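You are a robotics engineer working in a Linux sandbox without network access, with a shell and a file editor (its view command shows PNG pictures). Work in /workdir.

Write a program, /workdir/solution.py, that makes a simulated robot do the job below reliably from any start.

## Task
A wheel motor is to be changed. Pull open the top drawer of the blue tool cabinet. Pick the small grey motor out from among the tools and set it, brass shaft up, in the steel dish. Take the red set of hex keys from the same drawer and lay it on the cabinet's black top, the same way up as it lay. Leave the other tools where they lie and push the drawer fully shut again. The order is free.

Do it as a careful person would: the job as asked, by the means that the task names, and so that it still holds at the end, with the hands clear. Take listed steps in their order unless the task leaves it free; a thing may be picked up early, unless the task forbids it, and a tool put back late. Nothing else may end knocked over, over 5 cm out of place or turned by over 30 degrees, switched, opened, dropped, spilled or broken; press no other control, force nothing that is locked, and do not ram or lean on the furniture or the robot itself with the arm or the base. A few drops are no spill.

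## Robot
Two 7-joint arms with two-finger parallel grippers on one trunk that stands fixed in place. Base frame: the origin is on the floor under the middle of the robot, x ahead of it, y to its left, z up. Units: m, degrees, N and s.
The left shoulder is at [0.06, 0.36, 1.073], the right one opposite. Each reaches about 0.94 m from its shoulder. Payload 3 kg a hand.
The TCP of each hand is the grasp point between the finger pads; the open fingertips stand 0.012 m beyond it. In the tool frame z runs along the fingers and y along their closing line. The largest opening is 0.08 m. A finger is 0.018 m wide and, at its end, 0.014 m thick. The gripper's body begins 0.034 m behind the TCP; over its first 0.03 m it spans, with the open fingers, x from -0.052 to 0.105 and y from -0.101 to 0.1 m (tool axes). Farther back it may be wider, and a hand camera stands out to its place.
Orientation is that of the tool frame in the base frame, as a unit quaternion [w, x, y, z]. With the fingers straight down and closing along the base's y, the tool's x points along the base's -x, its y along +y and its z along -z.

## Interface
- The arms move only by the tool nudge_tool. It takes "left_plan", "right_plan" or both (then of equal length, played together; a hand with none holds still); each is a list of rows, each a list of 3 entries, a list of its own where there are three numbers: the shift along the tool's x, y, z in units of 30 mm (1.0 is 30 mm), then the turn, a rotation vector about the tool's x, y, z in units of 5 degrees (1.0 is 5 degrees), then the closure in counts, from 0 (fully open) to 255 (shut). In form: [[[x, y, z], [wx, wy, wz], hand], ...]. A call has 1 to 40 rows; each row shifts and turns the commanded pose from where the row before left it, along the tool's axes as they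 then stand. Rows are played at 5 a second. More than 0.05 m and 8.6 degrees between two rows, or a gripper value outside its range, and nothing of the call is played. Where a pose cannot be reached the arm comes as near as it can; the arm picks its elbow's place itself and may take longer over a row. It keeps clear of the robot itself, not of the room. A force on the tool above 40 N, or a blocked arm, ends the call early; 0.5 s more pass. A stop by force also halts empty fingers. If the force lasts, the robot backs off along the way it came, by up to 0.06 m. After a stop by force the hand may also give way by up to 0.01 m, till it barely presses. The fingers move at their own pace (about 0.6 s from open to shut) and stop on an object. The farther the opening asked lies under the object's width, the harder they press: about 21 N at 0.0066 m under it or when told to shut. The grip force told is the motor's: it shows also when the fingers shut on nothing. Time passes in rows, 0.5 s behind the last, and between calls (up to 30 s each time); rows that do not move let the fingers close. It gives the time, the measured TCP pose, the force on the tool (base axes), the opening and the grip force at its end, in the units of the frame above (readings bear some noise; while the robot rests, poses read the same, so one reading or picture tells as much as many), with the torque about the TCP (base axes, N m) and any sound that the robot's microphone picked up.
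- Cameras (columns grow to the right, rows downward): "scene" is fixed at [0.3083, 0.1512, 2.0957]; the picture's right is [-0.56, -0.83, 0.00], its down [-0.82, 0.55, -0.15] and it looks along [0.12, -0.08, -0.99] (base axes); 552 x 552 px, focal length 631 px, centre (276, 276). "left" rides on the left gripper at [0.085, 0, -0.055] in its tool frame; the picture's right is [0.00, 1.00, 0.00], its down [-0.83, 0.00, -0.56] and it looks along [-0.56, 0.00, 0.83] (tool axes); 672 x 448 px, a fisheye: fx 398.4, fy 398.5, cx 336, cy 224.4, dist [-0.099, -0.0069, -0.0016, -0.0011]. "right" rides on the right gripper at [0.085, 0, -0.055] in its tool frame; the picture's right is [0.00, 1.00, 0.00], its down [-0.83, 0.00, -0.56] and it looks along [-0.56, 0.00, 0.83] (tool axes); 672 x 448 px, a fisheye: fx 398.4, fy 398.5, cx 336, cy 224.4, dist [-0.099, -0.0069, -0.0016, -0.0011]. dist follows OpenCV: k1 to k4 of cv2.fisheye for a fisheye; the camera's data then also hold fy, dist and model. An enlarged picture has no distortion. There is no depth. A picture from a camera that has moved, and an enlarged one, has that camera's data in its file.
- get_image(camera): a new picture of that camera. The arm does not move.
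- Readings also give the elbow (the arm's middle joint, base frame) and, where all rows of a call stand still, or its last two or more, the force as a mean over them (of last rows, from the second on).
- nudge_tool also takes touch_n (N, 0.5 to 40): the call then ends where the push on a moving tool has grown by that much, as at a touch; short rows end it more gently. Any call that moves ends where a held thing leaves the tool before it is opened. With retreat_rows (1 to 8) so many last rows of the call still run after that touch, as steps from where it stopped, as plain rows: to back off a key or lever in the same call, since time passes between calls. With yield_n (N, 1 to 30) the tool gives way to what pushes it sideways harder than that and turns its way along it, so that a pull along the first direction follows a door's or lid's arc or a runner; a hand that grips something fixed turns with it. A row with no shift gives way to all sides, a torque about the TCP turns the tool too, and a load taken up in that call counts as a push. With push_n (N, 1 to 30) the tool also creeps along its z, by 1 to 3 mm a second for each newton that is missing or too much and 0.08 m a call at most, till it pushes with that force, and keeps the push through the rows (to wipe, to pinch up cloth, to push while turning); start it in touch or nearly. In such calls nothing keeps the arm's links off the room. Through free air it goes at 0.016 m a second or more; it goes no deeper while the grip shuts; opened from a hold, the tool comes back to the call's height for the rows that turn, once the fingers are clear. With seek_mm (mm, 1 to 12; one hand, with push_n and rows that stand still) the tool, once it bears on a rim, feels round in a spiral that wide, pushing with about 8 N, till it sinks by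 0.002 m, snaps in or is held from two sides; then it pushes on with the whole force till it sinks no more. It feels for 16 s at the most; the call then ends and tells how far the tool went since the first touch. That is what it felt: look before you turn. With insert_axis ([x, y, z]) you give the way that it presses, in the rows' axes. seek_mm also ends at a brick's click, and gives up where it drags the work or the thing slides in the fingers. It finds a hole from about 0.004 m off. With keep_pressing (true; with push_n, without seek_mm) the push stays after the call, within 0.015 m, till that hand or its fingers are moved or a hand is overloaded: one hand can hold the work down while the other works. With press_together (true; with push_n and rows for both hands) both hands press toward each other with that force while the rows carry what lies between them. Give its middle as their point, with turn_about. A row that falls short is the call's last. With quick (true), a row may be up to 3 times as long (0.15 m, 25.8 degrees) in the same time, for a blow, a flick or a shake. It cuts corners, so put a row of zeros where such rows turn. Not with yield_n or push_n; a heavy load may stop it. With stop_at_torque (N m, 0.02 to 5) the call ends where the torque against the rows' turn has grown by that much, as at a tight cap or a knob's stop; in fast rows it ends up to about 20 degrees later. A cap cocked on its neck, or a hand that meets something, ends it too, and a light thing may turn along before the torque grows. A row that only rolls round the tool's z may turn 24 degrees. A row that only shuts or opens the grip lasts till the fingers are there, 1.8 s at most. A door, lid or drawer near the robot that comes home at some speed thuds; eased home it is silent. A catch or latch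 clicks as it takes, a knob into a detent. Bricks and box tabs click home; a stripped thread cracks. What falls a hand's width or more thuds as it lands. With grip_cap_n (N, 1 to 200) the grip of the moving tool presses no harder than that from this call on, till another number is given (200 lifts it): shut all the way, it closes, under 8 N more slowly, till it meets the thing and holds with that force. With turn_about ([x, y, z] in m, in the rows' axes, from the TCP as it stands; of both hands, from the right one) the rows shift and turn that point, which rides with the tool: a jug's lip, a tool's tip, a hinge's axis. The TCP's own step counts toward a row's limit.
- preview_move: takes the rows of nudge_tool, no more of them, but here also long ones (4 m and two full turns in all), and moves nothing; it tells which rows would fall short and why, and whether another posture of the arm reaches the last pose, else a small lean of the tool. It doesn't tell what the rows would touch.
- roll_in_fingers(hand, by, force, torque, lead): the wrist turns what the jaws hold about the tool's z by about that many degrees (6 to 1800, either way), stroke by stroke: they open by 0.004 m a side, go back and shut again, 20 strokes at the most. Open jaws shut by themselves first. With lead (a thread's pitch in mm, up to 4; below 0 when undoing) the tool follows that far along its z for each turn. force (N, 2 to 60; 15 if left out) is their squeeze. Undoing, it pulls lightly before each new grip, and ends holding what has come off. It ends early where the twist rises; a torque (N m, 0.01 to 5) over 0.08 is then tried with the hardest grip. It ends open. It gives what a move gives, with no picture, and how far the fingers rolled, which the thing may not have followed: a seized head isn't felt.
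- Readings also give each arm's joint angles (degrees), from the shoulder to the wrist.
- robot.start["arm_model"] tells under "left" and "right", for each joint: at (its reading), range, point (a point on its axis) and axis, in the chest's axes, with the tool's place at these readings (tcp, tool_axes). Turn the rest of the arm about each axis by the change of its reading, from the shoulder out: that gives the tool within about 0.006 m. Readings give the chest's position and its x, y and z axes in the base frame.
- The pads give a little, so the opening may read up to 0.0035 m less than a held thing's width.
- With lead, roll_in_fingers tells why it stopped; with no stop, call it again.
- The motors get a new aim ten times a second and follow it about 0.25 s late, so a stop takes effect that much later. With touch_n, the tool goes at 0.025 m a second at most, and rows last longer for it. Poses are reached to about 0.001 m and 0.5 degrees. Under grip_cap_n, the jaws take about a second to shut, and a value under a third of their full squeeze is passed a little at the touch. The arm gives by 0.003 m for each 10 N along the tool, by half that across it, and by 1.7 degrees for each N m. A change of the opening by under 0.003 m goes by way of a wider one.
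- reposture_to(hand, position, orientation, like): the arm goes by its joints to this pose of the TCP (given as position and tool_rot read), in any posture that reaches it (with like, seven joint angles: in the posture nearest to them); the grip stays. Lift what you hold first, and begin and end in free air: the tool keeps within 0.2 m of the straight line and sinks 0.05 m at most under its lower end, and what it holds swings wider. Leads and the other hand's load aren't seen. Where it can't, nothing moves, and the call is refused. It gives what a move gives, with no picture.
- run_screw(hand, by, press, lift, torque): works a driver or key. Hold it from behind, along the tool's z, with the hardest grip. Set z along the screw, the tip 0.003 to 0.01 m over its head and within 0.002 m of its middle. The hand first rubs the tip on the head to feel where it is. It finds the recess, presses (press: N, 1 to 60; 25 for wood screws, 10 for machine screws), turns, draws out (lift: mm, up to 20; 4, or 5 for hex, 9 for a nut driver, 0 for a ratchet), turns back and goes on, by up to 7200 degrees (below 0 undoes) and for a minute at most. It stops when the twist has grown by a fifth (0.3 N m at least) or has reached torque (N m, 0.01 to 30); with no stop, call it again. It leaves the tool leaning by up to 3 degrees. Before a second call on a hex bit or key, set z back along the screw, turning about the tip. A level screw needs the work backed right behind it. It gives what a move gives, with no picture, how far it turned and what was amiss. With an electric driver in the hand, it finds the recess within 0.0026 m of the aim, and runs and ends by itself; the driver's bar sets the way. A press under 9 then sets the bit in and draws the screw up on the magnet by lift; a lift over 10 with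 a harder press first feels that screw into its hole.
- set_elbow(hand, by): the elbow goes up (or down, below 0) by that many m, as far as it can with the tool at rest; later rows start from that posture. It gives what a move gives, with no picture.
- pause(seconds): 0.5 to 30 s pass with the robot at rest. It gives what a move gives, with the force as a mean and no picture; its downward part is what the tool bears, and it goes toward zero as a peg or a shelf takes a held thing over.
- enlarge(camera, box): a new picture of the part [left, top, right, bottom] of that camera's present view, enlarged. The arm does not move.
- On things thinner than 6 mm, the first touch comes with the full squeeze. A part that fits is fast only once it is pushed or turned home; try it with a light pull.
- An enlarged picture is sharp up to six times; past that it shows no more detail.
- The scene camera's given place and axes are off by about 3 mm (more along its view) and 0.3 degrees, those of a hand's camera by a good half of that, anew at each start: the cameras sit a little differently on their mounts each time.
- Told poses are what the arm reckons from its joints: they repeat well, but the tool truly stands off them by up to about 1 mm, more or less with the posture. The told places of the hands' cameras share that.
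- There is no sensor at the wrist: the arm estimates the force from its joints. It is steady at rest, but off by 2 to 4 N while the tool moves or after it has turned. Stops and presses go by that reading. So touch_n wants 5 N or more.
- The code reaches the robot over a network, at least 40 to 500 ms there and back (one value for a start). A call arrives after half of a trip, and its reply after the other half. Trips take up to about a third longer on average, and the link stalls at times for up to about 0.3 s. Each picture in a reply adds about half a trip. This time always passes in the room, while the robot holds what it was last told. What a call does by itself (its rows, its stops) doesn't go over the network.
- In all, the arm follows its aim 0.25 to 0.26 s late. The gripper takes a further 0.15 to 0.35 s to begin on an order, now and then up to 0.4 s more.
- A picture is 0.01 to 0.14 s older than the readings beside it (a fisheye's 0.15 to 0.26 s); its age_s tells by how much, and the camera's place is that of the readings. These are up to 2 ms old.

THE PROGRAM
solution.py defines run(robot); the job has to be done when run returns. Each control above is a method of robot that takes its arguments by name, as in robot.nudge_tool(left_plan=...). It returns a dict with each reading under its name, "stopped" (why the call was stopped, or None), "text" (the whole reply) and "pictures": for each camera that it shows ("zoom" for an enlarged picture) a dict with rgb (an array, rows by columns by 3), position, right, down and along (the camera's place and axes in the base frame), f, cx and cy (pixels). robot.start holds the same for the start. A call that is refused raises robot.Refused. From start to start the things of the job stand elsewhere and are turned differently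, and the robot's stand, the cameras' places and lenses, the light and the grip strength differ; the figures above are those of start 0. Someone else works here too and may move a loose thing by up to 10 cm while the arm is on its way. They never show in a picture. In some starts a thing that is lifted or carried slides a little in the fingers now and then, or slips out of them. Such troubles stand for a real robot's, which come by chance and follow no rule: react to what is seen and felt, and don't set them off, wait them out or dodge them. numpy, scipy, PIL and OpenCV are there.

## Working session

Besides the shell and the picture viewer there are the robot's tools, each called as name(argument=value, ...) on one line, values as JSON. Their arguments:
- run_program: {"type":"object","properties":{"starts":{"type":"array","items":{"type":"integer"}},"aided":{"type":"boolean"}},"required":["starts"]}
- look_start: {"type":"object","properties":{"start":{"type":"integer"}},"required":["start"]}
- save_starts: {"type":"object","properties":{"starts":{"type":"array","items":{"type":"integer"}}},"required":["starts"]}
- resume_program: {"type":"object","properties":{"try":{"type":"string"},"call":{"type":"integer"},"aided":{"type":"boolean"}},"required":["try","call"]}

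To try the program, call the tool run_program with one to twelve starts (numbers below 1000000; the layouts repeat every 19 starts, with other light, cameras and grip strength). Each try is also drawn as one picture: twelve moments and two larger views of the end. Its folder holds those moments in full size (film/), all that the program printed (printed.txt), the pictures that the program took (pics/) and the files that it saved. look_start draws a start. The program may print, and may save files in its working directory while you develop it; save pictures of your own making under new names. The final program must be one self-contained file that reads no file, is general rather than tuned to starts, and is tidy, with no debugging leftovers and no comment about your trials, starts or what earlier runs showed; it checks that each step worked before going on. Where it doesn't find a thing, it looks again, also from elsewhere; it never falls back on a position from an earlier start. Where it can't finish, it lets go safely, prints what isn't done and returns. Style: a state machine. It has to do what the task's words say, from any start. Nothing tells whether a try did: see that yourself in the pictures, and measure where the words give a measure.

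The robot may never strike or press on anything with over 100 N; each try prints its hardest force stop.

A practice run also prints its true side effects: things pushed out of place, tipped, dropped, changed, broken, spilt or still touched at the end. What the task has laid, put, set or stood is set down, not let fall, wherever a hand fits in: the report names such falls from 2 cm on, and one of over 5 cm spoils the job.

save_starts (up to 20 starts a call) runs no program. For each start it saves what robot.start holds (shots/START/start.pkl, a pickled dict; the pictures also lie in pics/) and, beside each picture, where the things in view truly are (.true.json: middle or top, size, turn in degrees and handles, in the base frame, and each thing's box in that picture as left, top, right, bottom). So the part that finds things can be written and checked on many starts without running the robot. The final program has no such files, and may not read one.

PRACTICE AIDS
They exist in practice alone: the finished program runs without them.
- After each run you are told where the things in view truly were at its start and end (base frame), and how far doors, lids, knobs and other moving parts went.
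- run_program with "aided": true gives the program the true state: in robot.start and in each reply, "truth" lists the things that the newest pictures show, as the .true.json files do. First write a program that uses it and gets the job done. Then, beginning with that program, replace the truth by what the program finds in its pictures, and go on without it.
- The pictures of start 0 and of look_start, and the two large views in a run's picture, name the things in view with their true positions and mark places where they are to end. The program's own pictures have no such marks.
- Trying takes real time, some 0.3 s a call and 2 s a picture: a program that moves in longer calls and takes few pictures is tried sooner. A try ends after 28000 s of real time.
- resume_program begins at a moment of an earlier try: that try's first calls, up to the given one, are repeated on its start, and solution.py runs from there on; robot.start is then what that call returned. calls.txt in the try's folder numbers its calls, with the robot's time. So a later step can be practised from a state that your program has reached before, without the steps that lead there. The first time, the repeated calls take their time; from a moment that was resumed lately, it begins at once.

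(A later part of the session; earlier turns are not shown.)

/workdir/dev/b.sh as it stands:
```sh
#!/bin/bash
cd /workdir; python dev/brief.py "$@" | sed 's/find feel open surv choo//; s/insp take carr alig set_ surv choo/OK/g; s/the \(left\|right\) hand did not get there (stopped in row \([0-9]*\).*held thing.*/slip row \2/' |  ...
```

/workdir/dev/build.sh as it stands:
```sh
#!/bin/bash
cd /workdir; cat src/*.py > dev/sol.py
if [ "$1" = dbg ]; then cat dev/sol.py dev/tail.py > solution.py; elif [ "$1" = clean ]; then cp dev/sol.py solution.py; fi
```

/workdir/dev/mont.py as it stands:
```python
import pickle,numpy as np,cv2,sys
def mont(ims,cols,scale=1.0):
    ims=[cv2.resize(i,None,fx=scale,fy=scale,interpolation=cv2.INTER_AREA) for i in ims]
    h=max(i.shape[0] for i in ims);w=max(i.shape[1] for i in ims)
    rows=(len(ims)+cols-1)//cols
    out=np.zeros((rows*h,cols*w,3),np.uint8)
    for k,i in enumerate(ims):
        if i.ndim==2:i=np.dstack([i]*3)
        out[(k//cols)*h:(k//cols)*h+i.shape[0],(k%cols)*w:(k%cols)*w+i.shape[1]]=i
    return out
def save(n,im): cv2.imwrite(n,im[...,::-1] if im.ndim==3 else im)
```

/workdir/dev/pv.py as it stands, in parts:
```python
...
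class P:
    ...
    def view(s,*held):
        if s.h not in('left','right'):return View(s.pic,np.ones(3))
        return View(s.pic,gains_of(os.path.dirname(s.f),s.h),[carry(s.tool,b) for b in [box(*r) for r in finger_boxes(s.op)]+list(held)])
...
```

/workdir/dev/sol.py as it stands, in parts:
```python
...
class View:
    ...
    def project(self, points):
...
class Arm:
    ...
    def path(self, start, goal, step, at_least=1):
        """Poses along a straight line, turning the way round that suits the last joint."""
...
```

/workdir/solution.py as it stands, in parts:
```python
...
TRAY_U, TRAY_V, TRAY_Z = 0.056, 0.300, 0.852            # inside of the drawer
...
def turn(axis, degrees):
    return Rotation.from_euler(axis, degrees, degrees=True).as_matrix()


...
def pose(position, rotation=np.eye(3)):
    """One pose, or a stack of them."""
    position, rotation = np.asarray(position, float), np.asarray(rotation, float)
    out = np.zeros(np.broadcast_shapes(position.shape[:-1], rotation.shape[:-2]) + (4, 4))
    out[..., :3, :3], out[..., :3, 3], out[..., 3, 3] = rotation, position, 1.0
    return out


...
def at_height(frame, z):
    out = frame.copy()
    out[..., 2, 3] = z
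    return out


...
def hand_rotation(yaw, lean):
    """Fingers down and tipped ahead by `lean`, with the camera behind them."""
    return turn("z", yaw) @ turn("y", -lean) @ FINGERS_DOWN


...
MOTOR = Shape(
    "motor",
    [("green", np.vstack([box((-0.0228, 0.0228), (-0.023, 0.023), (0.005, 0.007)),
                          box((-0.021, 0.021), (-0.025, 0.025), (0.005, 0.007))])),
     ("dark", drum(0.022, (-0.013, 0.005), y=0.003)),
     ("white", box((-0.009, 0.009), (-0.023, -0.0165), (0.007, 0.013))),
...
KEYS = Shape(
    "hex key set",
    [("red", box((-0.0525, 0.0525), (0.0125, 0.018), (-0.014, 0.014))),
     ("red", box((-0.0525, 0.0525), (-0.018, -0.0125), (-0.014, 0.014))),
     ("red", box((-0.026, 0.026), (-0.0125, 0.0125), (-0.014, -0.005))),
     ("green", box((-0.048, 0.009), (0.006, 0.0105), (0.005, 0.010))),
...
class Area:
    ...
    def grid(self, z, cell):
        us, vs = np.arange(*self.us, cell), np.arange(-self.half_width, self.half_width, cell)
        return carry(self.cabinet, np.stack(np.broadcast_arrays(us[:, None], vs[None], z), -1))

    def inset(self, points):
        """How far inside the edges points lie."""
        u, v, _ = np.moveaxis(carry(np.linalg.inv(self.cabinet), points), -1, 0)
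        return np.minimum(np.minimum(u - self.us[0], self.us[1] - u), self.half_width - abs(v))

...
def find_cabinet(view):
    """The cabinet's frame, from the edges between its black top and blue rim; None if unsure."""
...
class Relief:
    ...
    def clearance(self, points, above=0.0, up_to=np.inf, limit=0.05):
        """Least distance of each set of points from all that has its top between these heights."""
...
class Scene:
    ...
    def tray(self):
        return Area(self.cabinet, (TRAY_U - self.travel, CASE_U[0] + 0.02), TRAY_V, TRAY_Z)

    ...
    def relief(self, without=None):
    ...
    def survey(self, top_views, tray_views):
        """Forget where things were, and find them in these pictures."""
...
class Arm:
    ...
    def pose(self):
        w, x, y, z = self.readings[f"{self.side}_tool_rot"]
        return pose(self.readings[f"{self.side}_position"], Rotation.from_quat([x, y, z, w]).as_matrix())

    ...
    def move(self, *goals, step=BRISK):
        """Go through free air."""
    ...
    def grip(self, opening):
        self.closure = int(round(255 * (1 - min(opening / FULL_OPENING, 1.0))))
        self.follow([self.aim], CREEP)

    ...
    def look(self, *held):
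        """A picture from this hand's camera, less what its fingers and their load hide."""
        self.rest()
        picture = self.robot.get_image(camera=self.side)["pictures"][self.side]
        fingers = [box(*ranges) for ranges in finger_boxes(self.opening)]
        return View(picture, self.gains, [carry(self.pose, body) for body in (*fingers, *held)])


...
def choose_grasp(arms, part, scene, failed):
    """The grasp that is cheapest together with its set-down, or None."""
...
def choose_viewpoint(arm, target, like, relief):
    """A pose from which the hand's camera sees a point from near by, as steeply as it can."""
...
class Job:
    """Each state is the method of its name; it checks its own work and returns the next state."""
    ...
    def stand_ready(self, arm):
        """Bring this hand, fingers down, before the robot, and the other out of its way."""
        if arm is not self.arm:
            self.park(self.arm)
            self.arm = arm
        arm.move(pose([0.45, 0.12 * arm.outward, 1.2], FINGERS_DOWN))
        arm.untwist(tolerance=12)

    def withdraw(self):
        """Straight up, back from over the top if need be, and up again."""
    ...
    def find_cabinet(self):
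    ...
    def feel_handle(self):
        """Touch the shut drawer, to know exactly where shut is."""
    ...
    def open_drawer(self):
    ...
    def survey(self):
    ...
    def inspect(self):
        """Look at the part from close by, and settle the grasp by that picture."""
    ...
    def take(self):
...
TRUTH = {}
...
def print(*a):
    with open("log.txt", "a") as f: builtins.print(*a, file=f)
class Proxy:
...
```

run_program(starts=[31,32,33,34,35,36,37,38,39,40,41,42], aided=true)

```text
start 31: the program ran to its end; ended at 279 s after 116 calls; force stops 0; side effects: none; picture: runs/018_start31/film.png
truly, at the start (base frame, m): top tool cabinet drawer middle [0.761, 0.05, 0.872], slid to 0.0 (shut 0.0, open 0.375); weigh dish top [0.71, 0.115, 0.971], turned 111.0 degrees; tool cabinet top top [0.86, 0.05, 0.96], turned -90.0 degrees; weighing dish middle [0.71, 0.115, 0.977], turned 111.0 degrees; ring binder middle [0.92, 0.33, 1.119], turned -90.0 degrees
truly, at the end (base frame, m): top tool cabinet drawer middle [0.761, 0.05, 0.872], slid to -0.0 (shut 0.0, open 0.375); spare wheel motor middle [0.709, 0.112, 0.984], turned -15.0 degrees; weigh dish top [0.71, 0.115, 0.971], turned 111.0 degrees; hex key set middle [0.752, -0.168, 0.974], turned -30.0 degrees; tool cabinet top top [0.86, 0.05, 0.96], turned -90.0 degrees
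truly, parts that move: top tool cabinet drawer slides from 0 (shut) to 375 (open) mm: 0 at the start, 0 to 360.8 on the way, -0 at the end; second tool cabinet drawer slides from 0 (shut) to 375 (open) mm: 0 at the start, 0 to 0 on the way, 0 at the end; third tool cabinet drawer slides from 0 (shut) to 375 (open) mm: 0 at the start, 0 to 0 on the way, 0 at the end; fourth tool cabinet drawer slides from 0 (shut) to 375 (open) mm: 0 at the start, 0 to 0 on the way, 0 at the end; motor shaft turns from 0 (shut) to 360 (open) degrees: -0 at the start, -0 to -0 on the way, 0 at the end

start 32: the program ran to its end; ended at 251 s after 111 calls; force stops 0; side effects: none; picture: runs/018_start32/film.png
truly, at the start (base frame, m): top tool cabinet drawer middle [0.711, 0.05, 0.872], slid to 0.0 (shut 0.0, open 0.375); weigh dish top [0.653, -0.006, 0.971], turned -19.0 degrees; tool cabinet top top [0.81, 0.05, 0.96], turned -90.0 degrees; ring binder middle [0.87, 0.33, 1.119], turned -90.0 degrees; weighing dish middle [0.653, -0.006, 0.977], turned -19.0 degrees; second tool cabinet drawer middle [0.711, 0.05, 0.779], slid to 0.0 (shut 0.0, open 0.375); solder reel middle [0.9, -0.15, 0.972], turned 180.0 degrees; solder reel middle [0.95, -0.22, 0.972], turned 180.0 degrees
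truly, at the end (base frame, m): top tool cabinet drawer middle [0.711, 0.05, 0.872], slid to -0.0 (shut 0.0, open 0.375); spare wheel motor middle [0.654, -0.008, 0.984], turned -75.0 degrees; weigh dish top [0.653, -0.006, 0.971], turned -19.0 degrees; hex key set middle [0.681, 0.177, 0.974], turned -165.0 degrees; tool cabinet top top [0.81, 0.05, 0.96], turned -90.0 degrees
truly, parts that move: top tool cabinet drawer slides from 0 (shut) to 375 (open) mm: 0 at the start, 0 to 360 on the way, -0 at the end; second tool cabinet drawer slides from 0 (shut) to 375 (open) mm: 0 at the start, 0 to 0 on the way, 0 at the end; third tool cabinet drawer slides from 0 (shut) to 375 (open) mm: 0 at the start, 0 to 0 on the way, 0 at the end; fourth tool cabinet drawer slides from 0 (shut) to 375 (open) mm: 0 at the start, 0 to 0 on the way, 0 at the end; motor shaft turns from 0 (shut) to 360 (open) degrees: 0 at the start, 0 to 0 on the way, -0 at the end

start 33: the program ran to its end; ended at 254 s after 111 calls; force stops 0; side effects: none; picture: runs/018_start33/film.png
truly, at the start (base frame, m): top tool cabinet drawer middle [0.761, 0.05, 0.872], slid to 0.0 (shut 0.0, open 0.375); weigh dish top [0.848, 0.007, 0.971], turned -74.0 degrees; tool cabinet top top [0.86, 0.05, 0.96], turned -90.0 degrees; ring binder middle [0.92, 0.33, 1.119], turned -90.0 degrees; weighing dish middle [0.848, 0.007, 0.977], turned -74.0 degrees
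truly, at the end (base frame, m): top tool cabinet drawer middle [0.761, 0.05, 0.872], slid to -0.0 (shut 0.0, open 0.375); spare wheel motor middle [0.848, 0.006, 0.984], turned -14.0 degrees; weigh dish top [0.848, 0.007, 0.971], turned -74.0 degrees; hex key set middle [0.737, 0.161, 0.974], turned 180.0 degrees; tool cabinet top top [0.86, 0.05, 0.96], turned -90.0 degrees
truly, parts that move: top tool cabinet drawer slides from 0 (shut) to 375 (open) mm: 0 at the start, 0 to 360.4 on the way, -0 at the end; second tool cabinet drawer slides from 0 (shut) to 375 (open) mm: 0 at the start, 0 to 0 on the way, 0 at the end; third tool cabinet drawer slides from 0 (shut) to 375 (open) mm: 0 at the start, 0 to 0 on the way, 0 at the end; fourth tool cabinet drawer slides from 0 (shut) to 375 (open) mm: 0 at the start, 0 to 0 on the way, 0 at the end; motor shaft turns from 0 (shut) to 360 (open) degrees: 0 at the start, 0 to 0 on the way, -0 at the end

start 34: the program ran to its end; ended at 246 s after 112 calls; force stops 0; side effects: none; picture: runs/018_start34/film.png
truly, at the start (base frame, m): top tool cabinet drawer middle [0.711, 0.0, 0.872], slid to 0.0 (shut 0.0, open 0.375); weigh dish top [0.679, 0.047, 0.971], turned 71.0 degrees; tool cabinet top top [0.81, 0.0, 0.96], turned -90.0 degrees; weighing dish middle [0.679, 0.047, 0.977], turned 71.0 degrees; ring binder middle [0.87, 0.28, 1.119], turned -90.0 degrees
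truly, at the end (base frame, m): top tool cabinet drawer middle [0.711, 0.0, 0.872], slid to -0.0 (shut 0.0, open 0.375); spare wheel motor middle [0.678, 0.048, 0.984], turned 90.0 degrees; weigh dish top [0.679, 0.047, 0.971], turned 71.0 degrees; hex key set middle [0.699, -0.223, 0.974], turned 180.0 degrees; tool cabinet top top [0.81, 0.0, 0.96], turned -90.0 degrees
truly, parts that move: top tool cabinet drawer slides from 0 (shut) to 375 (open) mm: 0 at the start, 0 to 359.8 on the way, -0 at the end; second tool cabinet drawer slides from 0 (shut) to 375 (open) mm: 0 at the start, 0 to 0 on the way, 0 at the end; third tool cabinet drawer slides from 0 (shut) to 375 (open) mm: 0 at the start, 0 to 0 on the way, 0 at the end; fourth tool cabinet drawer slides from 0 (shut) to 375 (open) mm: 0 at the start, 0 to 0 on the way, 0 at the end; motor shaft turns from 0 (shut) to 360 (open) degrees: -0 at the start, -0 to -0 on the way, -0 at the end

start 35: the program ran to its end; ended at 257 s after 111 calls; force stops 0; side effects: none; picture: runs/018_start35/film.png
truly, at the start (base frame, m): top tool cabinet drawer middle [0.761, 0.1, 0.872], slid to 0.0 (shut 0.0, open 0.375); weigh dish top [0.858, 0.125, 0.971], turned 101.0 degrees; tool cabinet top top [0.86, 0.1, 0.96], turned -90.0 degrees; ring binder middle [0.92, 0.38, 1.119], turned -90.0 degrees; weighing dish middle [0.858, 0.125, 0.977], turned 101.0 degrees
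truly, at the end (base frame, m): top tool cabinet drawer middle [0.761, 0.1, 0.872], slid to -0.0 (shut 0.0, open 0.375); spare wheel motor middle [0.858, 0.126, 0.984], turned 90.0 degrees; weigh dish top [0.858, 0.125, 0.971], turned 101.0 degrees; hex key set middle [0.75, -0.119, 0.974], turned 75.0 degrees; tool cabinet top top [0.86, 0.1, 0.96], turned -90.0 degrees
truly, parts that move: top tool cabinet drawer slides from 0 (shut) to 375 (open) mm: 0 at the start, 0 to 360.1 on the way, -0 at the end; second tool cabinet drawer slides from 0 (shut) to 375 (open) mm: 0 at the start, 0 to 0 on the way, 0 at the end; third tool cabinet drawer slides from 0 (shut) to 375 (open) mm: 0 at the start, 0 to 0 on the way, 0 at the end; fourth tool cabinet drawer slides from 0 (shut) to 375 (open) mm: 0 at the start, 0 to 0 on the way, 0 at the end; motor shaft turns from 0 (shut) to 360 (open) degrees: 0 at the start, 0 to 0 on the way, 0 at the end

start 36: the program ran to its end; ended at 342 s after 156 calls; force stops 0; side effects: none; picture: runs/018_start36/film.png
truly, at the start (base frame, m): top tool cabinet drawer middle [0.761, 0.1, 0.872], slid to 0.0 (shut 0.0, open 0.375); weigh dish top [0.72, 0.213, 0.971], turned 90.0 degrees; tool cabinet top top [0.86, 0.1, 0.96], turned -90.0 degrees; weighing dish middle [0.72, 0.213, 0.977], turned 90.0 degrees; solder reel middle [0.95, -0.1, 0.972], turned 180.0 degrees; solder reel middle [1.0, -0.17, 0.972], turned 180.0 degrees; ring binder middle [0.92, 0.38, 1.119], turned -90.0 degrees
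truly, at the end (base frame, m): top tool cabinet drawer middle [0.761, 0.1, 0.872], slid to -0.0 (shut 0.0, open 0.375); spare wheel motor middle [0.721, 0.213, 0.984], turned 15.0 degrees; weigh dish top [0.72, 0.213, 0.971], turned 90.0 degrees; hex key set middle [0.753, -0.119, 0.974], turned -30.0 degrees; tool cabinet top top [0.86, 0.1, 0.96], turned -90.0 degrees
truly, parts that move: top tool cabinet drawer slides from 0 (shut) to 375 (open) mm: 0 at the start, 0 to 360.9 on the way, -0 at the end; second tool cabinet drawer slides from 0 (shut) to 375 (open) mm: 0 at the start, 0 to 0 on the way, 0 at the end; third tool cabinet drawer slides from 0 (shut) to 375 (open) mm: 0 at the start, 0 to 0 on the way, 0 at the end; fourth tool cabinet drawer slides from 0 (shut) to 375 (open) mm: 0 at the start, 0 to 0 on the way, 0 at the end; motor shaft turns from 0 (shut) to 360 (open) degrees: -0 at the start, -0 to -0 on the way, -0 at the end

start 37: the program ran to its end; ended at 263 s after 109 calls; force stops 0; side effects: none; picture: runs/018_start37/film.png
truly, at the start (base frame, m): top tool cabinet drawer middle [0.711, 0.2, 0.872], slid to 0.0 (shut 0.0, open 0.375); weigh dish top [0.776, 0.182, 0.971], turned -9.0 degrees; tool cabinet top top [0.81, 0.2, 0.96], turned -90.0 degrees; weighing dish middle [0.776, 0.182, 0.977], turned -9.0 degrees
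truly, at the end (base frame, m): top tool cabinet drawer middle [0.711, 0.2, 0.872], slid to -0.0 (shut 0.0, open 0.375); spare wheel motor middle [0.774, 0.177, 0.984], turned -107.0 degrees; weigh dish top [0.776, 0.182, 0.971], turned -9.0 degrees; hex key set middle [0.701, -0.02, 0.974], turned -15.0 degrees; tool cabinet top top [0.81, 0.2, 0.96], turned -90.0 degrees
truly, parts that move: top tool cabinet drawer slides from 0 (shut) to 375 (open) mm: 0 at the start, 0 to 360.5 on the way, -0 at the end; second tool cabinet drawer slides from 0 (shut) to 375 (open) mm: 0 at the start, 0 to 0 on the way, 0 at the end; third tool cabinet drawer slides from 0 (shut) to 375 (open) mm: 0 at the start, 0 to 0 on the way, 0 at the end; fourth tool cabinet drawer slides from 0 (shut) to 375 (open) mm: 0 at the start, 0 to 0 on the way, 0 at the end; motor shaft turns from 0 (shut) to 360 (open) degrees: -0 at the start, -0 to -0 on the way, -0 at the end

start 38: the program ran to its end; ended at 343 s after 177 calls; force stops 0; side effects: none; picture: runs/018_start38/film.png
truly, at the start (base frame, m): top tool cabinet drawer middle [0.761, 0.1, 0.872], slid to 0.0 (shut 0.0, open 0.375); weigh dish top [0.755, 0.209, 0.971], turned -173.0 degrees; tool cabinet top top [0.86, 0.1, 0.96], turned -90.0 degrees; weighing dish middle [0.755, 0.209, 0.977], turned -173.0 degrees; ring binder middle [0.92, 0.38, 1.119], turned -90.0 degrees
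truly, at the end (base frame, m): top tool cabinet drawer middle [0.761, 0.1, 0.872], slid to -0.0 (shut 0.0, open 0.375); spare wheel motor middle [0.754, 0.207, 0.984], turned -74.0 degrees; weigh dish top [0.755, 0.209, 0.971], turned -173.0 degrees; hex key set middle [0.75, -0.127, 0.974], turned 104.0 degrees; tool cabinet top top [0.86, 0.1, 0.96], turned -90.0 degrees
truly, parts that move: top tool cabinet drawer slides from 0 (shut) to 375 (open) mm: 0 at the start, 0 to 360.9 on the way, -0 at the end; second tool cabinet drawer slides from 0 (shut) to 375 (open) mm: 0 at the start, 0 to 0 on the way, 0 at the end; third tool cabinet drawer slides from 0 (shut) to 375 (open) mm: 0 at the start, 0 to 0 on the way, 0 at the end; fourth tool cabinet drawer slides from 0 (shut) to 375 (open) mm: 0 at the start, 0 to 0 on the way, 0 at the end; motor shaft turns from 0 (shut) to 360 (open) degrees: 0 at the start, 0 to 1.1 on the way, 1.1 at the end

start 39: the program ran to its end; ended at 267 s after 114 calls; force stops 0; side effects: none; picture: runs/018_start39/film.png
truly, at the start (base frame, m): top tool cabinet drawer middle [0.761, 0.0, 0.872], slid to 0.0 (shut 0.0, open 0.375); weigh dish top [0.787, -0.025, 0.971], turned -159.0 degrees; tool cabinet top top [0.86, 0.0, 0.96], turned -90.0 degrees; ring binder middle [0.92, 0.28, 1.119], turned -90.0 degrees; weighing dish middle [0.787, -0.025, 0.977], turned -159.0 degrees
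truly, at the end (base frame, m): top tool cabinet drawer middle [0.761, 0.0, 0.872], slid to -0.0 (shut 0.0, open 0.375); spare wheel motor middle [0.786, -0.024, 0.984], turned -164.0 degrees; weigh dish top [0.787, -0.025, 0.971], turned -159.0 degrees; hex key set middle [0.724, 0.134, 0.974], turned -165.0 degrees; tool cabinet top top [0.86, 0.0, 0.96], turned -90.0 degrees
truly, parts that move: top tool cabinet drawer slides from 0 (shut) to 375 (open) mm: 0 at the start, 0 to 360.1 on the way, -0 at the end; second tool cabinet drawer slides from 0 (shut) to 375 (open) mm: 0 at the start, 0 to 0 on the way, 0 at the end; third tool cabinet drawer slides from 0 (shut) to 375 (open) mm: 0 at the start, 0 to 0 on the way, 0 at the end; fourth tool cabinet drawer slides from 0 (shut) to 375 (open) mm: 0 at the start, 0 to 0 on the way, 0 at the end; motor shaft turns from 0 (shut) to 360 (open) degrees: 0 at the start, 0 to 0 on the way, -0 at the end

start 40: the program ran to its end; ended at 332 s after 151 calls; force stops 0; side effects: none; picture: runs/018_start40/film.png
truly, at the start (base frame, m): top tool cabinet drawer middle [0.761, 0.0, 0.872], slid to 0.0 (shut 0.0, open 0.375); weigh dish top [0.724, 0.005, 0.971], turned 13.0 degrees; tool cabinet top top [0.86, 0.0, 0.96], turned -90.0 degrees; weighing dish middle [0.724, 0.005, 0.977], turned 13.0 degrees
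truly, at the end (base frame, m): top tool cabinet drawer middle [0.761, 0.0, 0.872], slid to -0.0 (shut 0.0, open 0.375); spare wheel motor middle [0.724, 0.004, 0.984], turned 120.0 degrees; weigh dish top [0.724, 0.005, 0.971], turned 13.0 degrees; hex key set middle [0.709, 0.161, 0.974], turned -90.0 degrees; tool cabinet top top [0.86, 0.0, 0.96], turned -90.0 degrees
truly, parts that move: top tool cabinet drawer slides from 0 (shut) to 375 (open) mm: 0 at the start, 0 to 359.7 on the way, -0 at the end; second tool cabinet drawer slides from 0 (shut) to 375 (open) mm: 0 at the start, 0 to 0 on the way, 0 at the end; third tool cabinet drawer slides from 0 (shut) to 375 (open) mm: 0 at the start, 0 to 0 on the way, 0 at the end; fourth tool cabinet drawer slides from 0 (shut) to 375 (open) mm: 0 at the start, 0 to 0 on the way, 0 at the end; motor shaft turns from 0 (shut) to 360 (open) degrees: -0 at the start, -0 to 2.1 on the way, 2.1 at the end

start 41: the program ran to its end; ended at 270 s after 112 calls; force stops 0; side effects: none; picture: runs/018_start41/film.png
truly, at the start (base frame, m): top tool cabinet drawer middle [0.761, 0.05, 0.872], slid to 0.0 (shut 0.0, open 0.375); weigh dish top [0.807, 0.019, 0.971], turned 18.0 degrees; tool cabinet top top [0.86, 0.05, 0.96], turned -90.0 degrees; ring binder middle [0.92, 0.33, 1.119], turned -90.0 degrees; weighing dish middle [0.807, 0.019, 0.977], turned 18.0 degrees; solder reel middle [0.95, -0.15, 0.972], turned 180.0 degrees
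truly, at the end (base frame, m): top tool cabinet drawer middle [0.761, 0.05, 0.872], slid to -0.0 (shut 0.0, open 0.375); spare wheel motor middle [0.808, 0.019, 0.984], turned 106.0 degrees; weigh dish top [0.807, 0.019, 0.971], turned 18.0 degrees; hex key set middle [0.733, 0.182, 0.974], turned 0.0 degrees; tool cabinet top top [0.86, 0.05, 0.96], turned -90.0 degrees
truly, parts that move: top tool cabinet drawer slides from 0 (shut) to 375 (open) mm: 0 at the start, 0 to 361 on the way, -0 at the end; second tool cabinet drawer slides from 0 (shut) to 375 (open) mm: 0 at the start, 0 to 0 on the way, 0 at the end; third tool cabinet drawer slides from 0 (shut) to 375 (open) mm: 0 at the start, 0 to 0 on the way, 0 at the end; fourth tool cabinet drawer slides from 0 (shut) to 375 (open) mm: 0 at the start, 0 to 0 on the way, 0 at the end; motor shaft turns from 0 (shut) to 360 (open) degrees: -0 at the start, -0 to -0 on the way, 0 at the end

start 42: the program ran to its end; ended at 231 s after 102 calls; force stops 0; side effects: none; picture: runs/018_start42/film.png
truly, at the start (base frame, m): top tool cabinet drawer middle [0.761, 0.05, 0.872], slid to 0.0 (shut 0.0, open 0.375); weigh dish top [0.707, 0.099, 0.971], turned 54.0 degrees; tool cabinet top top [0.86, 0.05, 0.96], turned -90.0 degrees; weighing dish middle [0.707, 0.099, 0.977], turned 54.0 degrees
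truly, at the end (base frame, m): top tool cabinet drawer middle [0.761, 0.05, 0.872], slid to -0.0 (shut 0.0, open 0.375); spare wheel motor middle [0.705, 0.099, 0.984], turned -150.0 degrees; weigh dish top [0.707, 0.099, 0.971], turned 54.0 degrees; hex key set middle [0.747, -0.167, 0.974], turned -52.0 degrees; tool cabinet top top [0.86, 0.05, 0.96], turned -90.0 degrees
truly, parts that move: top tool cabinet drawer slides from 0 (shut) to 375 (open) mm: 0 at the start, 0 to 360.4 on the way, -0 at the end; second tool cabinet drawer slides from 0 (shut) to 375 (open) mm: 0 at the start, 0 to 0 on the way, 0 at the end; third tool cabinet drawer slides from 0 (shut) to 375 (open) mm: 0 at the start, 0 to 0 on the way, 0 at the end; fourth tool cabinet drawer slides from 0 (shut) to 375 (open) mm: 0 at the start, 0 to 0 on the way, 0 at the end; motor shaft turns from 0 (shut) to 360 (open) degrees: 0 at the start, 0 to 0 on the way, -0 at the end
```

```bash
cd /workdir && dev/b.sh '018*'
```

```text
018_start31  OK insp take carr alig set_  surv choo shut surv choo fini
018_start32  OK OK shut surv choo fini
018_start33  OK OK shut surv choo fini
018_start34  OK OK shut surv choo fini
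018_start35  OK OK shut surv choo fini
018_start36  insp take carr  #46 TRUE spare w [0.416, 0.032, 0.865] yaw 12.0 tilt 0 FROM [0.41, 0.032, 0.885] !! #46 CARRY: slip row 7 reco surv choo insp take carr  #68 TRUE spare w [0.414, 0.045, 0.865] yaw 12.0 tilt 0 FROM [0.417, 0.032, 0.885] !! #68 CARRY: slip row 7 reco surv choo OK OK shut surv choo fini
018_start37  OK OK shut surv choo fini
018_start38  insp take  !! #45 TAKE: the motor is barely held reco put_ surv choo insp take carr  #69 TRUE spare w [0.387, 0.076, 0.865] yaw -80.0 tilt 0 FROM [0.359, 0.029, 0.885] !! #69 CARRY: slip row 11 reco surv choo insp take carr  #91 TRUE spare w [0.48, 0.108, 0.865] yaw -78.0 tilt 0 FROM [0.387, 0.075, 0.885] !! #91 CARRY: slip row 14 reco surv choo OK OK shut surv choo fini
018_start39  OK OK shut surv choo fini
018_start40  OK insp take  !! #74 TAKE: slip row 3 reco put_ surv choo insp take  #92 TRUE spare w [0.375, -0.244, 0.865] yaw 121.0 tilt 0 FROM [0.369, -0.248, 0.865] #92 TRUE spare w [0.454, -0.203, 0.865] yaw 122.0 tilt 0 FROM [0.375, -0.244, 0.865] !! #94 TAKE: the motor is no longer there reco surv choo OK shut surv choo fini
018_start41  OK OK shut surv choo fini
018_start42  insp take carr alig set_  surv choo OK shut surv choo fini
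```

```bash
cd /workdir && cp solution.py dev/solution_v1_dbg.py && cp -r src dev/src_v1 && cat > dev/tumble0.py <<'E'

# ---- dev only: leave the parts tumbled, then take pictures
def tumble(job, part, rng):
    job.survey(); sc = job.scene
    job.part, job.grasp = part, choose_grasp(job.arms[:1], part, sc, [])
    job.inspect(); job.take(); arm = job.arm
    rel = sc.relief(without=part); spots = sc.tray.grid(TRAY_Z, 0.01).reshape(-1, 3)
    room = np.minimum(rel.clearance(spots[:, None], TRAY_Z + 0.002, limit=0.10), sc.tray.inset(spots) - 0.02) - 0.05 * abs(spots[:, 0] - 0.45) - 0.05 * abs(spots[:, 1] + 0.05)
    spot = spots[np.argmax(room)]
    arm.move(at_height(arm.aim, 1.1))
    base = pose([spot[0], spot[1], 1.1], hand_rotation(0, 0)); arm.move(base)
    a = rng.choice([70, 85]); 
    R = turn("y", -a) @ hand_rotation(90 if part is KEYS or rng.random() < 0.5 else 130, 0)
    arm.move(pose([spot[0], spot[1], 1.1], R)); arm.move(pose([spot[0], spot[1], rng.uniform(1.03, 1.08)], R))
    arm.grip(0.08); job.gripped = False; arm.move(pose([spot[0], spot[1], 1.1], R), base); job.stand_ready(arm)
def run(robot):
    try:
        job = Job(Proxy(robot)); rng = np.random.default_rng(int(robot.start["left_position"][0] * 1e4))
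        job.find_cabinet(); job.feel_handle(); job.open_drawer()
        for part in (KEYS, MOTOR):
            try: tumble(job, part, rng)
            except Trouble as t: print("TUMBLE:", t); job.arm.grip(0.08); job.withdraw()
        job.survey()
        for n in ("hex key set", "spare wheel motor"):
            for yaw in (-50, 50):
                vp = choose_viewpoint(job.arm, np.array(TRUTH[n]["centre"]), pose([0, 0, 0], hand_rotation(yaw, 0)), job.scene.relief())
                job.arm.move(at_height(vp, 1.1), vp); job.arm.look()
    except Exception:
        print("CRASH", traceback.format_exc()); builtins.print("CRASH")
E
dev/build.sh dbg; cat dev/tumble0.py >> solution.py
```

```text
(no output)
```

run_program(starts=[11,13,15,17,24,27], aided=true)

```text
start 11: the program ran to its end; ended at 149 s after 91 calls; force stops 0; side effects: none; picture: runs/019_start11/film.png
truly, at the start (base frame, m): top tool cabinet drawer middle [0.761, 0.0, 0.872], slid to 0.0 (shut 0.0, open 0.375); weigh dish top [0.858, 0.1, 0.971], turned -154.0 degrees; tool cabinet top top [0.86, 0.0, 0.96], turned -90.0 degrees; ring binder middle [0.92, 0.28, 1.119], turned -90.0 degrees; weighing dish middle [0.858, 0.1, 0.977], turned -154.0 degrees
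truly, at the end (base frame, m): top tool cabinet drawer middle [0.4, 0.0, 0.872], slid to 0.3609 (shut 0.0, open 0.375); spare wheel motor middle [0.367, 0.086, 0.865], turned -64.0 degrees; weigh dish top [0.858, 0.1, 0.971], turned -154.0 degrees; hex key set middle [0.441, -0.061, 0.866], turned 82.0 degrees; tool cabinet top top [0.86, 0.0, 0.96], turned -90.0 degrees; motor shaft middle [0.37, 0.088, 0.882], turned to -0.0 degrees (shut 0.0, open 360.0); cross screwdriver middle [0.46, 0.15, 0.867], turned -90.0 degrees; flat screwdriver middle [0.52, 0.15, 0.867], turned -90.0 degrees; pliers middle [0.612, 0.149, 0.86], turned -90.0 degrees; tape measure middle [0.58, -0.1, 0.886], turned 180.0 degrees; torch middle [0.67, -0.15, 0.874], turned -91.0 degrees
truly, parts that move: top tool cabinet drawer slides from 0 (shut) to 375 (open) mm: 0 at the start, 0 to 360.9 on the way, 360.9 at the end; second tool cabinet drawer slides from 0 (shut) to 375 (open) mm: 0 at the start, 0 to 0 on the way, 0 at the end; third tool cabinet drawer slides from 0 (shut) to 375 (open) mm: 0 at the start, 0 to 0 on the way, 0 at the end; fourth tool cabinet drawer slides from 0 (shut) to 375 (open) mm: 0 at the start, 0 to 0 on the way, 0 at the end; motor shaft turns from 0 (shut) to 360 (open) degrees: -0 at the start, -0 to -0 on the way, -0 at the end

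start 13: the program ran to its end; ended at 180 s after 97 calls; force stops 0; side effects: hex key set tipped; motor tipped; hex key set was dropped, not set down; motor was dropped, not set down; spare wheel motor was let fall 20 cm into its place; hex key set was let fall 16 cm into its place; picture: runs/019_start13/film.png
truly, at the start (base frame, m): top tool cabinet drawer middle [0.711, 0.05, 0.872], slid to 0.0 (shut 0.0, open 0.375); weigh dish top [0.653, -0.006, 0.971], turned -19.0 degrees; tool cabinet top top [0.81, 0.05, 0.96], turned -90.0 degrees; weighing dish middle [0.653, -0.006, 0.977], turned -19.0 degrees; ring binder middle [0.87, 0.33, 1.119], turned -90.0 degrees; second tool cabinet drawer middle [0.711, 0.05, 0.779], slid to 0.0 (shut 0.0, open 0.375); solder reel middle [0.9, -0.15, 0.972], turned 180.0 degrees
truly, at the end (base frame, m): 
truly, parts that move: top tool cabinet drawer slides from 0 (shut) to 375 (open) mm: 0 at the start, 0 to 360.2 on the way, 360.2 at the end; second tool cabinet drawer slides from 0 (shut) to 375 (open) mm: 0 at the start, 0 to 0 on the way, 0 at the end; third tool cabinet drawer slides from 0 (shut) to 375 (open) mm: 0 at the start, 0 to 0 on the way, 0 at the end; fourth tool cabinet drawer slides from 0 (shut) to 375 (open) mm: 0 at the start, 0 to 0 on the way, 0 at the end; motor shaft turns from 0 (shut) to 360 (open) degrees: -0 at the start, -0 to -0 on the way, 0 at the end

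start 15: the program ran to its end; ended at 182 s after 95 calls; force stops 0; side effects: hex key set tipped; motor tipped; motor was dropped, not set down; hex key set was dropped, not set down; spare wheel motor was let fall 15 cm into its place; hex key set was let fall 18 cm into its place; picture: runs/019_start15/film.png
truly, at the start (base frame, m): top tool cabinet drawer middle [0.711, 0.0, 0.872], slid to 0.0 (shut 0.0, open 0.375); weigh dish top [0.679, 0.047, 0.971], turned 71.0 degrees; tool cabinet top top [0.81, 0.0, 0.96], turned -90.0 degrees; weighing dish middle [0.679, 0.047, 0.977], turned 71.0 degrees; ring binder middle [0.87, 0.28, 1.119], turned -90.0 degrees
truly, at the end (base frame, m): top tool cabinet drawer middle [0.35, 0.0, 0.872], slid to 0.3612 (shut 0.0, open 0.375); spare wheel motor middle [0.415, -0.07, 0.874], turned -65.0 degrees; weigh dish top [0.679, 0.047, 0.971], turned 71.0 degrees; hex key set middle [0.474, -0.071, 0.87], turned 131.0 degrees; tool cabinet top top [0.81, 0.0, 0.96], turned -90.0 degrees; tape measure middle [0.461, -0.156, 0.886], turned 167.0 degrees; pliers middle [0.492, 0.118, 0.86], turned -90.0 degrees; weighing dish middle [0.679, 0.047, 0.977], turned 71.0 degrees; flat screwdriver middle [0.4, 0.119, 0.867], turned -90.0 degrees; torch middle [0.55, -0.181, 0.874], turned -90.0 degrees; cross screwdriver middle [0.34, 0.119, 0.867], turned -90.0 degrees; second tool cabinet drawer middle [0.711, 0.0, 0.779], slid to 0.0 (shut 0.0, open 0.375); third tool cabinet drawer middle [0.711, 0.0, 0.685], slid to 0.0 (shut 0.0, open 0.375)
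truly, parts that move: top tool cabinet drawer slides from 0 (shut) to 375 (open) mm: 0 at the start, 0 to 361.2 on the way, 361.2 at the end; second tool cabinet drawer slides from 0 (shut) to 375 (open) mm: 0 at the start, 0 to 0 on the way, 0 at the end; third tool cabinet drawer slides from 0 (shut) to 375 (open) mm: 0 at the start, 0 to 0 on the way, 0 at the end; fourth tool cabinet drawer slides from 0 (shut) to 375 (open) mm: 0 at the start, 0 to 0 on the way, 0 at the end; motor shaft turns from 0 (shut) to 360 (open) degrees: -0 at the start, -0 to -0 on the way, 0 at the end

start 17: the program ran to its end; ended at 175 s after 94 calls; force stops 0; side effects: motor tipped; motor was dropped, not set down; spare wheel motor was let fall 15 cm into its place; picture: runs/019_start17/film.png
truly, at the start (base frame, m): top tool cabinet drawer middle [0.761, 0.1, 0.872], slid to 0.0 (shut 0.0, open 0.375); weigh dish top [0.72, 0.213, 0.971], turned 90.0 degrees; tool cabinet top top [0.86, 0.1, 0.96], turned -90.0 degrees; weighing dish middle [0.72, 0.213, 0.977], turned 90.0 degrees; ring binder middle [0.92, 0.38, 1.119], turned -90.0 degrees; solder reel middle [0.95, -0.1, 0.972], turned 180.0 degrees
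truly, at the end (base frame, m): top tool cabinet drawer middle [0.4, 0.1, 0.872], slid to 0.3609 (shut 0.0, open 0.375); spare wheel motor middle [0.402, -0.005, 0.875], turned 65.0 degrees; weigh dish top [0.72, 0.213, 0.971], turned 90.0 degrees; hex key set middle [0.46, -0.141, 0.866], turned -127.0 degrees; tool cabinet top top [0.86, 0.1, 0.96], turned -90.0 degrees; motor shaft middle [0.392, -0.019, 0.876], turned to 0.0 degrees (shut 0.0, open 360.0); tape measure middle [0.51, -0.032, 0.886], turned 180.0 degrees; flat screwdriver middle [0.45, 0.218, 0.867], turned -90.0 degrees; torch middle [0.6, -0.082, 0.874], turned -90.0 degrees; cross screwdriver middle [0.39, 0.218, 0.867], turned -90.0 degrees; pliers middle [0.543, 0.217, 0.86], turned -90.0 degrees; weighing dish middle [0.72, 0.213, 0.977], turned 90.0 degrees; second tool cabinet drawer middle [0.761, 0.1, 0.779], slid to 0.0 (shut 0.0, open 0.375)
truly, parts that move: top tool cabinet drawer slides from 0 (shut) to 375 (open) mm: 0 at the start, 0 to 361 on the way, 360.9 at the end; second tool cabinet drawer slides from 0 (shut) to 375 (open) mm: 0 at the start, 0 to 0 on the way, 0 at the end; third tool cabinet drawer slides from 0 (shut) to 375 (open) mm: 0 at the start, 0 to 0 on the way, 0 at the end; fourth tool cabinet drawer slides from 0 (shut) to 375 (open) mm: 0 at the start, 0 to 0 on the way, 0 at the end; motor shaft turns from 0 (shut) to 360 (open) degrees: -0 at the start, -0 to -0 on the way, 0 at the end

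start 24: the program ran to its end; ended at 171 s after 97 calls; force stops 0; side effects: hex key set tipped; motor was dropped, not set down; hex key set was dropped, not set down; spare wheel motor was let fall 19 cm into its place; hex key set was let fall 15 cm into its place; picture: runs/019_start24/film.png
truly, at the start (base frame, m): top tool cabinet drawer middle [0.711, 0.0, 0.872], slid to 0.0 (shut 0.0, open 0.375); weigh dish top [0.686, 0.115, 0.971], turned 33.0 degrees; tool cabinet top top [0.81, 0.0, 0.96], turned -90.0 degrees; weighing dish middle [0.686, 0.115, 0.977], turned 33.0 degrees; ring binder middle [0.87, 0.28, 1.119], turned -90.0 degrees; solder reel middle [0.9, -0.2, 0.972], turned 180.0 degrees
truly, at the end (base frame, m): top tool cabinet drawer middle [0.352, 0.0, 0.872], slid to 0.3593 (shut 0.0, open 0.375); spare wheel motor middle [0.506, -0.202, 0.865], turned -157.0 degrees; weigh dish top [0.686, 0.115, 0.971], turned 33.0 degrees; hex key set middle [0.384, -0.073, 0.87], turned -72.0 degrees; tool cabinet top top [0.81, 0.0, 0.96], turned -90.0 degrees; motor shaft middle [0.507, -0.206, 0.882], turned to -0.1 degrees (shut 0.0, open 360.0); torch middle [0.559, -0.111, 0.874], turned -68.0 degrees; tape measure middle [0.462, -0.065, 0.886], turned 180.0 degrees; weighing dish middle [0.686, 0.115, 0.977], turned 33.0 degrees; second tool cabinet drawer middle [0.711, 0.0, 0.779], slid to 0.0 (shut 0.0, open 0.375); solder reel middle [0.9, -0.2, 0.972], turned 180.0 degrees; pliers middle [0.494, 0.185, 0.86], turned -90.0 degrees; third tool cabinet drawer middle [0.711, 0.0, 0.685], slid to 0.0 (shut 0.0, open 0.375); solder reel middle [0.95, -0.27, 0.972], turned 180.0 degrees; flat screwdriver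 middle [0.402, 0.186, 0.867], turned -90.0 degrees; cross screwdriver middle [0.342, 0.186, 0.867], turned -90.0 degrees
truly, parts that move: top tool cabinet drawer slides from 0 (shut) to 375 (open) mm: 0 at the start, 0 to 359.3 on the way, 359.3 at the end; second tool cabinet drawer slides from 0 (shut) to 375 (open) mm: 0 at the start, 0 to 0 on the way, 0 at the end; third tool cabinet drawer slides from 0 (shut) to 375 (open) mm: 0 at the start, 0 to 0 on the way, 0 at the end; fourth tool cabinet drawer slides from 0 (shut) to 375 (open) mm: 0 at the start, 0 to 0 on the way, 0 at the end; motor shaft turns from 0 (shut) to 360 (open) degrees: 0 at the start, -0.1 to 0 on the way, -0.1 at the end

start 27: the program ran to its end; ended at 172 s after 95 calls; force stops 0; side effects: hex key set tipped; hex key set was dropped, not set down; motor was dropped, not set down; spare wheel motor was let fall 17 cm into its place; hex key set was let fall 18 cm into its place; picture: runs/019_start27/film.png
truly, at the start (base frame, m): top tool cabinet drawer middle [0.711, 0.05, 0.872], slid to 0.0 (shut 0.0, open 0.375); weigh dish top [0.791, 0.074, 0.971], turned -172.0 degrees; tool cabinet top top [0.81, 0.05, 0.96], turned -90.0 degrees; weighing dish middle [0.791, 0.074, 0.977], turned -172.0 degrees; ring binder middle [0.87, 0.33, 1.119], turned -90.0 degrees; second tool cabinet drawer middle [0.711, 0.05, 0.779], slid to 0.0 (shut 0.0, open 0.375); solder reel middle [0.9, -0.15, 0.972], turned 180.0 degrees; solder reel middle [0.95, -0.22, 0.972], turned 180.0 degrees; parts bin middle [0.845, -0.5, 0.862], turned -90.0 degrees; nut middle [0.802, -0.516, 0.807], turned -5.0 degrees
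truly, at the end (base frame, m): top tool cabinet drawer middle [0.351, 0.05, 0.872], slid to 0.3605 (shut 0.0, open 0.375); spare wheel motor middle [0.397, 0.034, 0.865], turned 86.0 degrees; weigh dish top [0.791, 0.074, 0.971], turned -172.0 degrees; hex key set middle [0.481, -0.103, 0.87], turned 27.0 degrees; tool cabinet top top [0.81, 0.05, 0.96], turned -90.0 degrees; motor shaft middle [0.393, 0.034, 0.882], turned to -0.0 degrees (shut 0.0, open 360.0); tape measure middle [0.525, -0.05, 0.886], turned 180.0 degrees; cross screwdriver middle [0.405, 0.2, 0.867], turned -90.0 degrees; flat screwdriver middle [0.465, 0.2, 0.867], turned -90.0 degrees; pliers middle [0.557, 0.199, 0.86], turned -90.0 degrees; torch middle [0.615, -0.1, 0.874], turned -90.0 degrees; weighing dish middle [0.791, 0.074, 0.977], turned -172.0 degrees
truly, parts that move: top tool cabinet drawer slides from 0 (shut) to 375 (open) mm: 0 at the start, 0 to 360.5 on the way, 360.5 at the end; second tool cabinet drawer slides from 0 (shut) to 375 (open) mm: 0 at the start, 0 to 0 on the way, 0 at the end; third tool cabinet drawer slides from 0 (shut) to 375 (open) mm: 0 at the start, 0 to 0 on the way, 0 at the end; fourth tool cabinet drawer slides from 0 (shut) to 375 (open) mm: 0 at the start, 0 to 0 on the way, 0 at the end; motor shaft turns from 0 (shut) to 360 (open) degrees: -0 at the start, -0 to -0 on the way, -0 at the end
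```

```bash
cd /workdir && for d in runs/019*; do echo $d; grep -E 'TUMBLE|CRASH' $d/log.txt | cut -c1-120; grep seen: $d/log.txt | tail -1; done; python - <<'E'
import sys;sys.path.insert(0,'/workdir/dev')
from pv import *
ims=[]
for d in sorted(glob.glob('/workdir/runs/019*')):
    fs=sorted(glob.glob(d+'/p*.pkl'))[-4:]
    for f,n in zip(fs,["hex key set"]*2+["spare wheel motor"]*2):
        p=P(f);v=p.view();c=v.project(np.array(p.T[n]['centre']));r=90 if n[0]=='h' else 60
        ims.append(cv2.resize(cv2.getRectSubPix(p.pic['rgb'],(2*r,2*r),tuple(map(float,c))),(200,200),interpolation=cv2.INTER_CUBIC))
print(p.T[n])
save('/workdir/dev/m.png',mont(ims,8))
E
```

```text
runs/019_start11
TUMBLE: the right hand did not get there (stopped in row 10 (right hand): the held thing left the tool; the commanded po
TUMBLE: the right hand did not get there (stopped in row 4 (right hand): the held thing left the tool; the commanded pos
  seen: dish [-3. -1.] 0 t0/0 | hex  [-2. -1.] -0 t0/0 | moto [-3. -1.] -1 t0/0 | tape [-2.  0.] 0 t0/1 cpu 1.0
runs/019_start13
  seen: dish [ 0. -1.] 0 t0/0 | hex  [-1. -2.] -0 t180/180 | moto [27. 13.] 5 t87/58 | tape [-2. -1.] 1 t0/1 cpu 3.6
runs/019_start15
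  seen: dish [-3. -2.] 0 t0/0 | hex  [-3. -1.] -1 t90/90 | moto [30. 13.] -90 t0/137 | tape [-3.  1.] 1 t0/1 cpu 1.9
runs/019_start17
TUMBLE: the right hand did not get there (stopped in row 13 (right hand): the held thing left the tool; the commanded po
  seen: dish [-1. -0.] 0 t0/0 | hex  [-0. -4.] -0 t0/0 | moto [-0.  0.] -0 t87/85 | tape [-1.  1.] 2 t0/1 cpu 2.5
runs/019_start24
  seen: dish [ 1. -2.] 0 t0/0 | hex  [ 1. -2.] -179 t90/90 | moto [-0. -3.] -0 t0/0 | tape [-1. -1.] -0 t0/1 cpu 3.1
runs/019_start27
  seen: dish [-3. -2.] 0 t0/0 | hex  [-2. -1.] -0 t90/90 | moto [-2. -2.] 1 t0/0 | tape [-3. -0.] 0 t0/1 cpu 2.9
{'name': 'spare wheel motor', 'centre': [0.397, 0.034, 0.865], 'size': [0.046, 0.05, 0.026], 'yaw': 86.0, 'tilt': 0, 'foot_top_z': [0.852, 0.878]}
```

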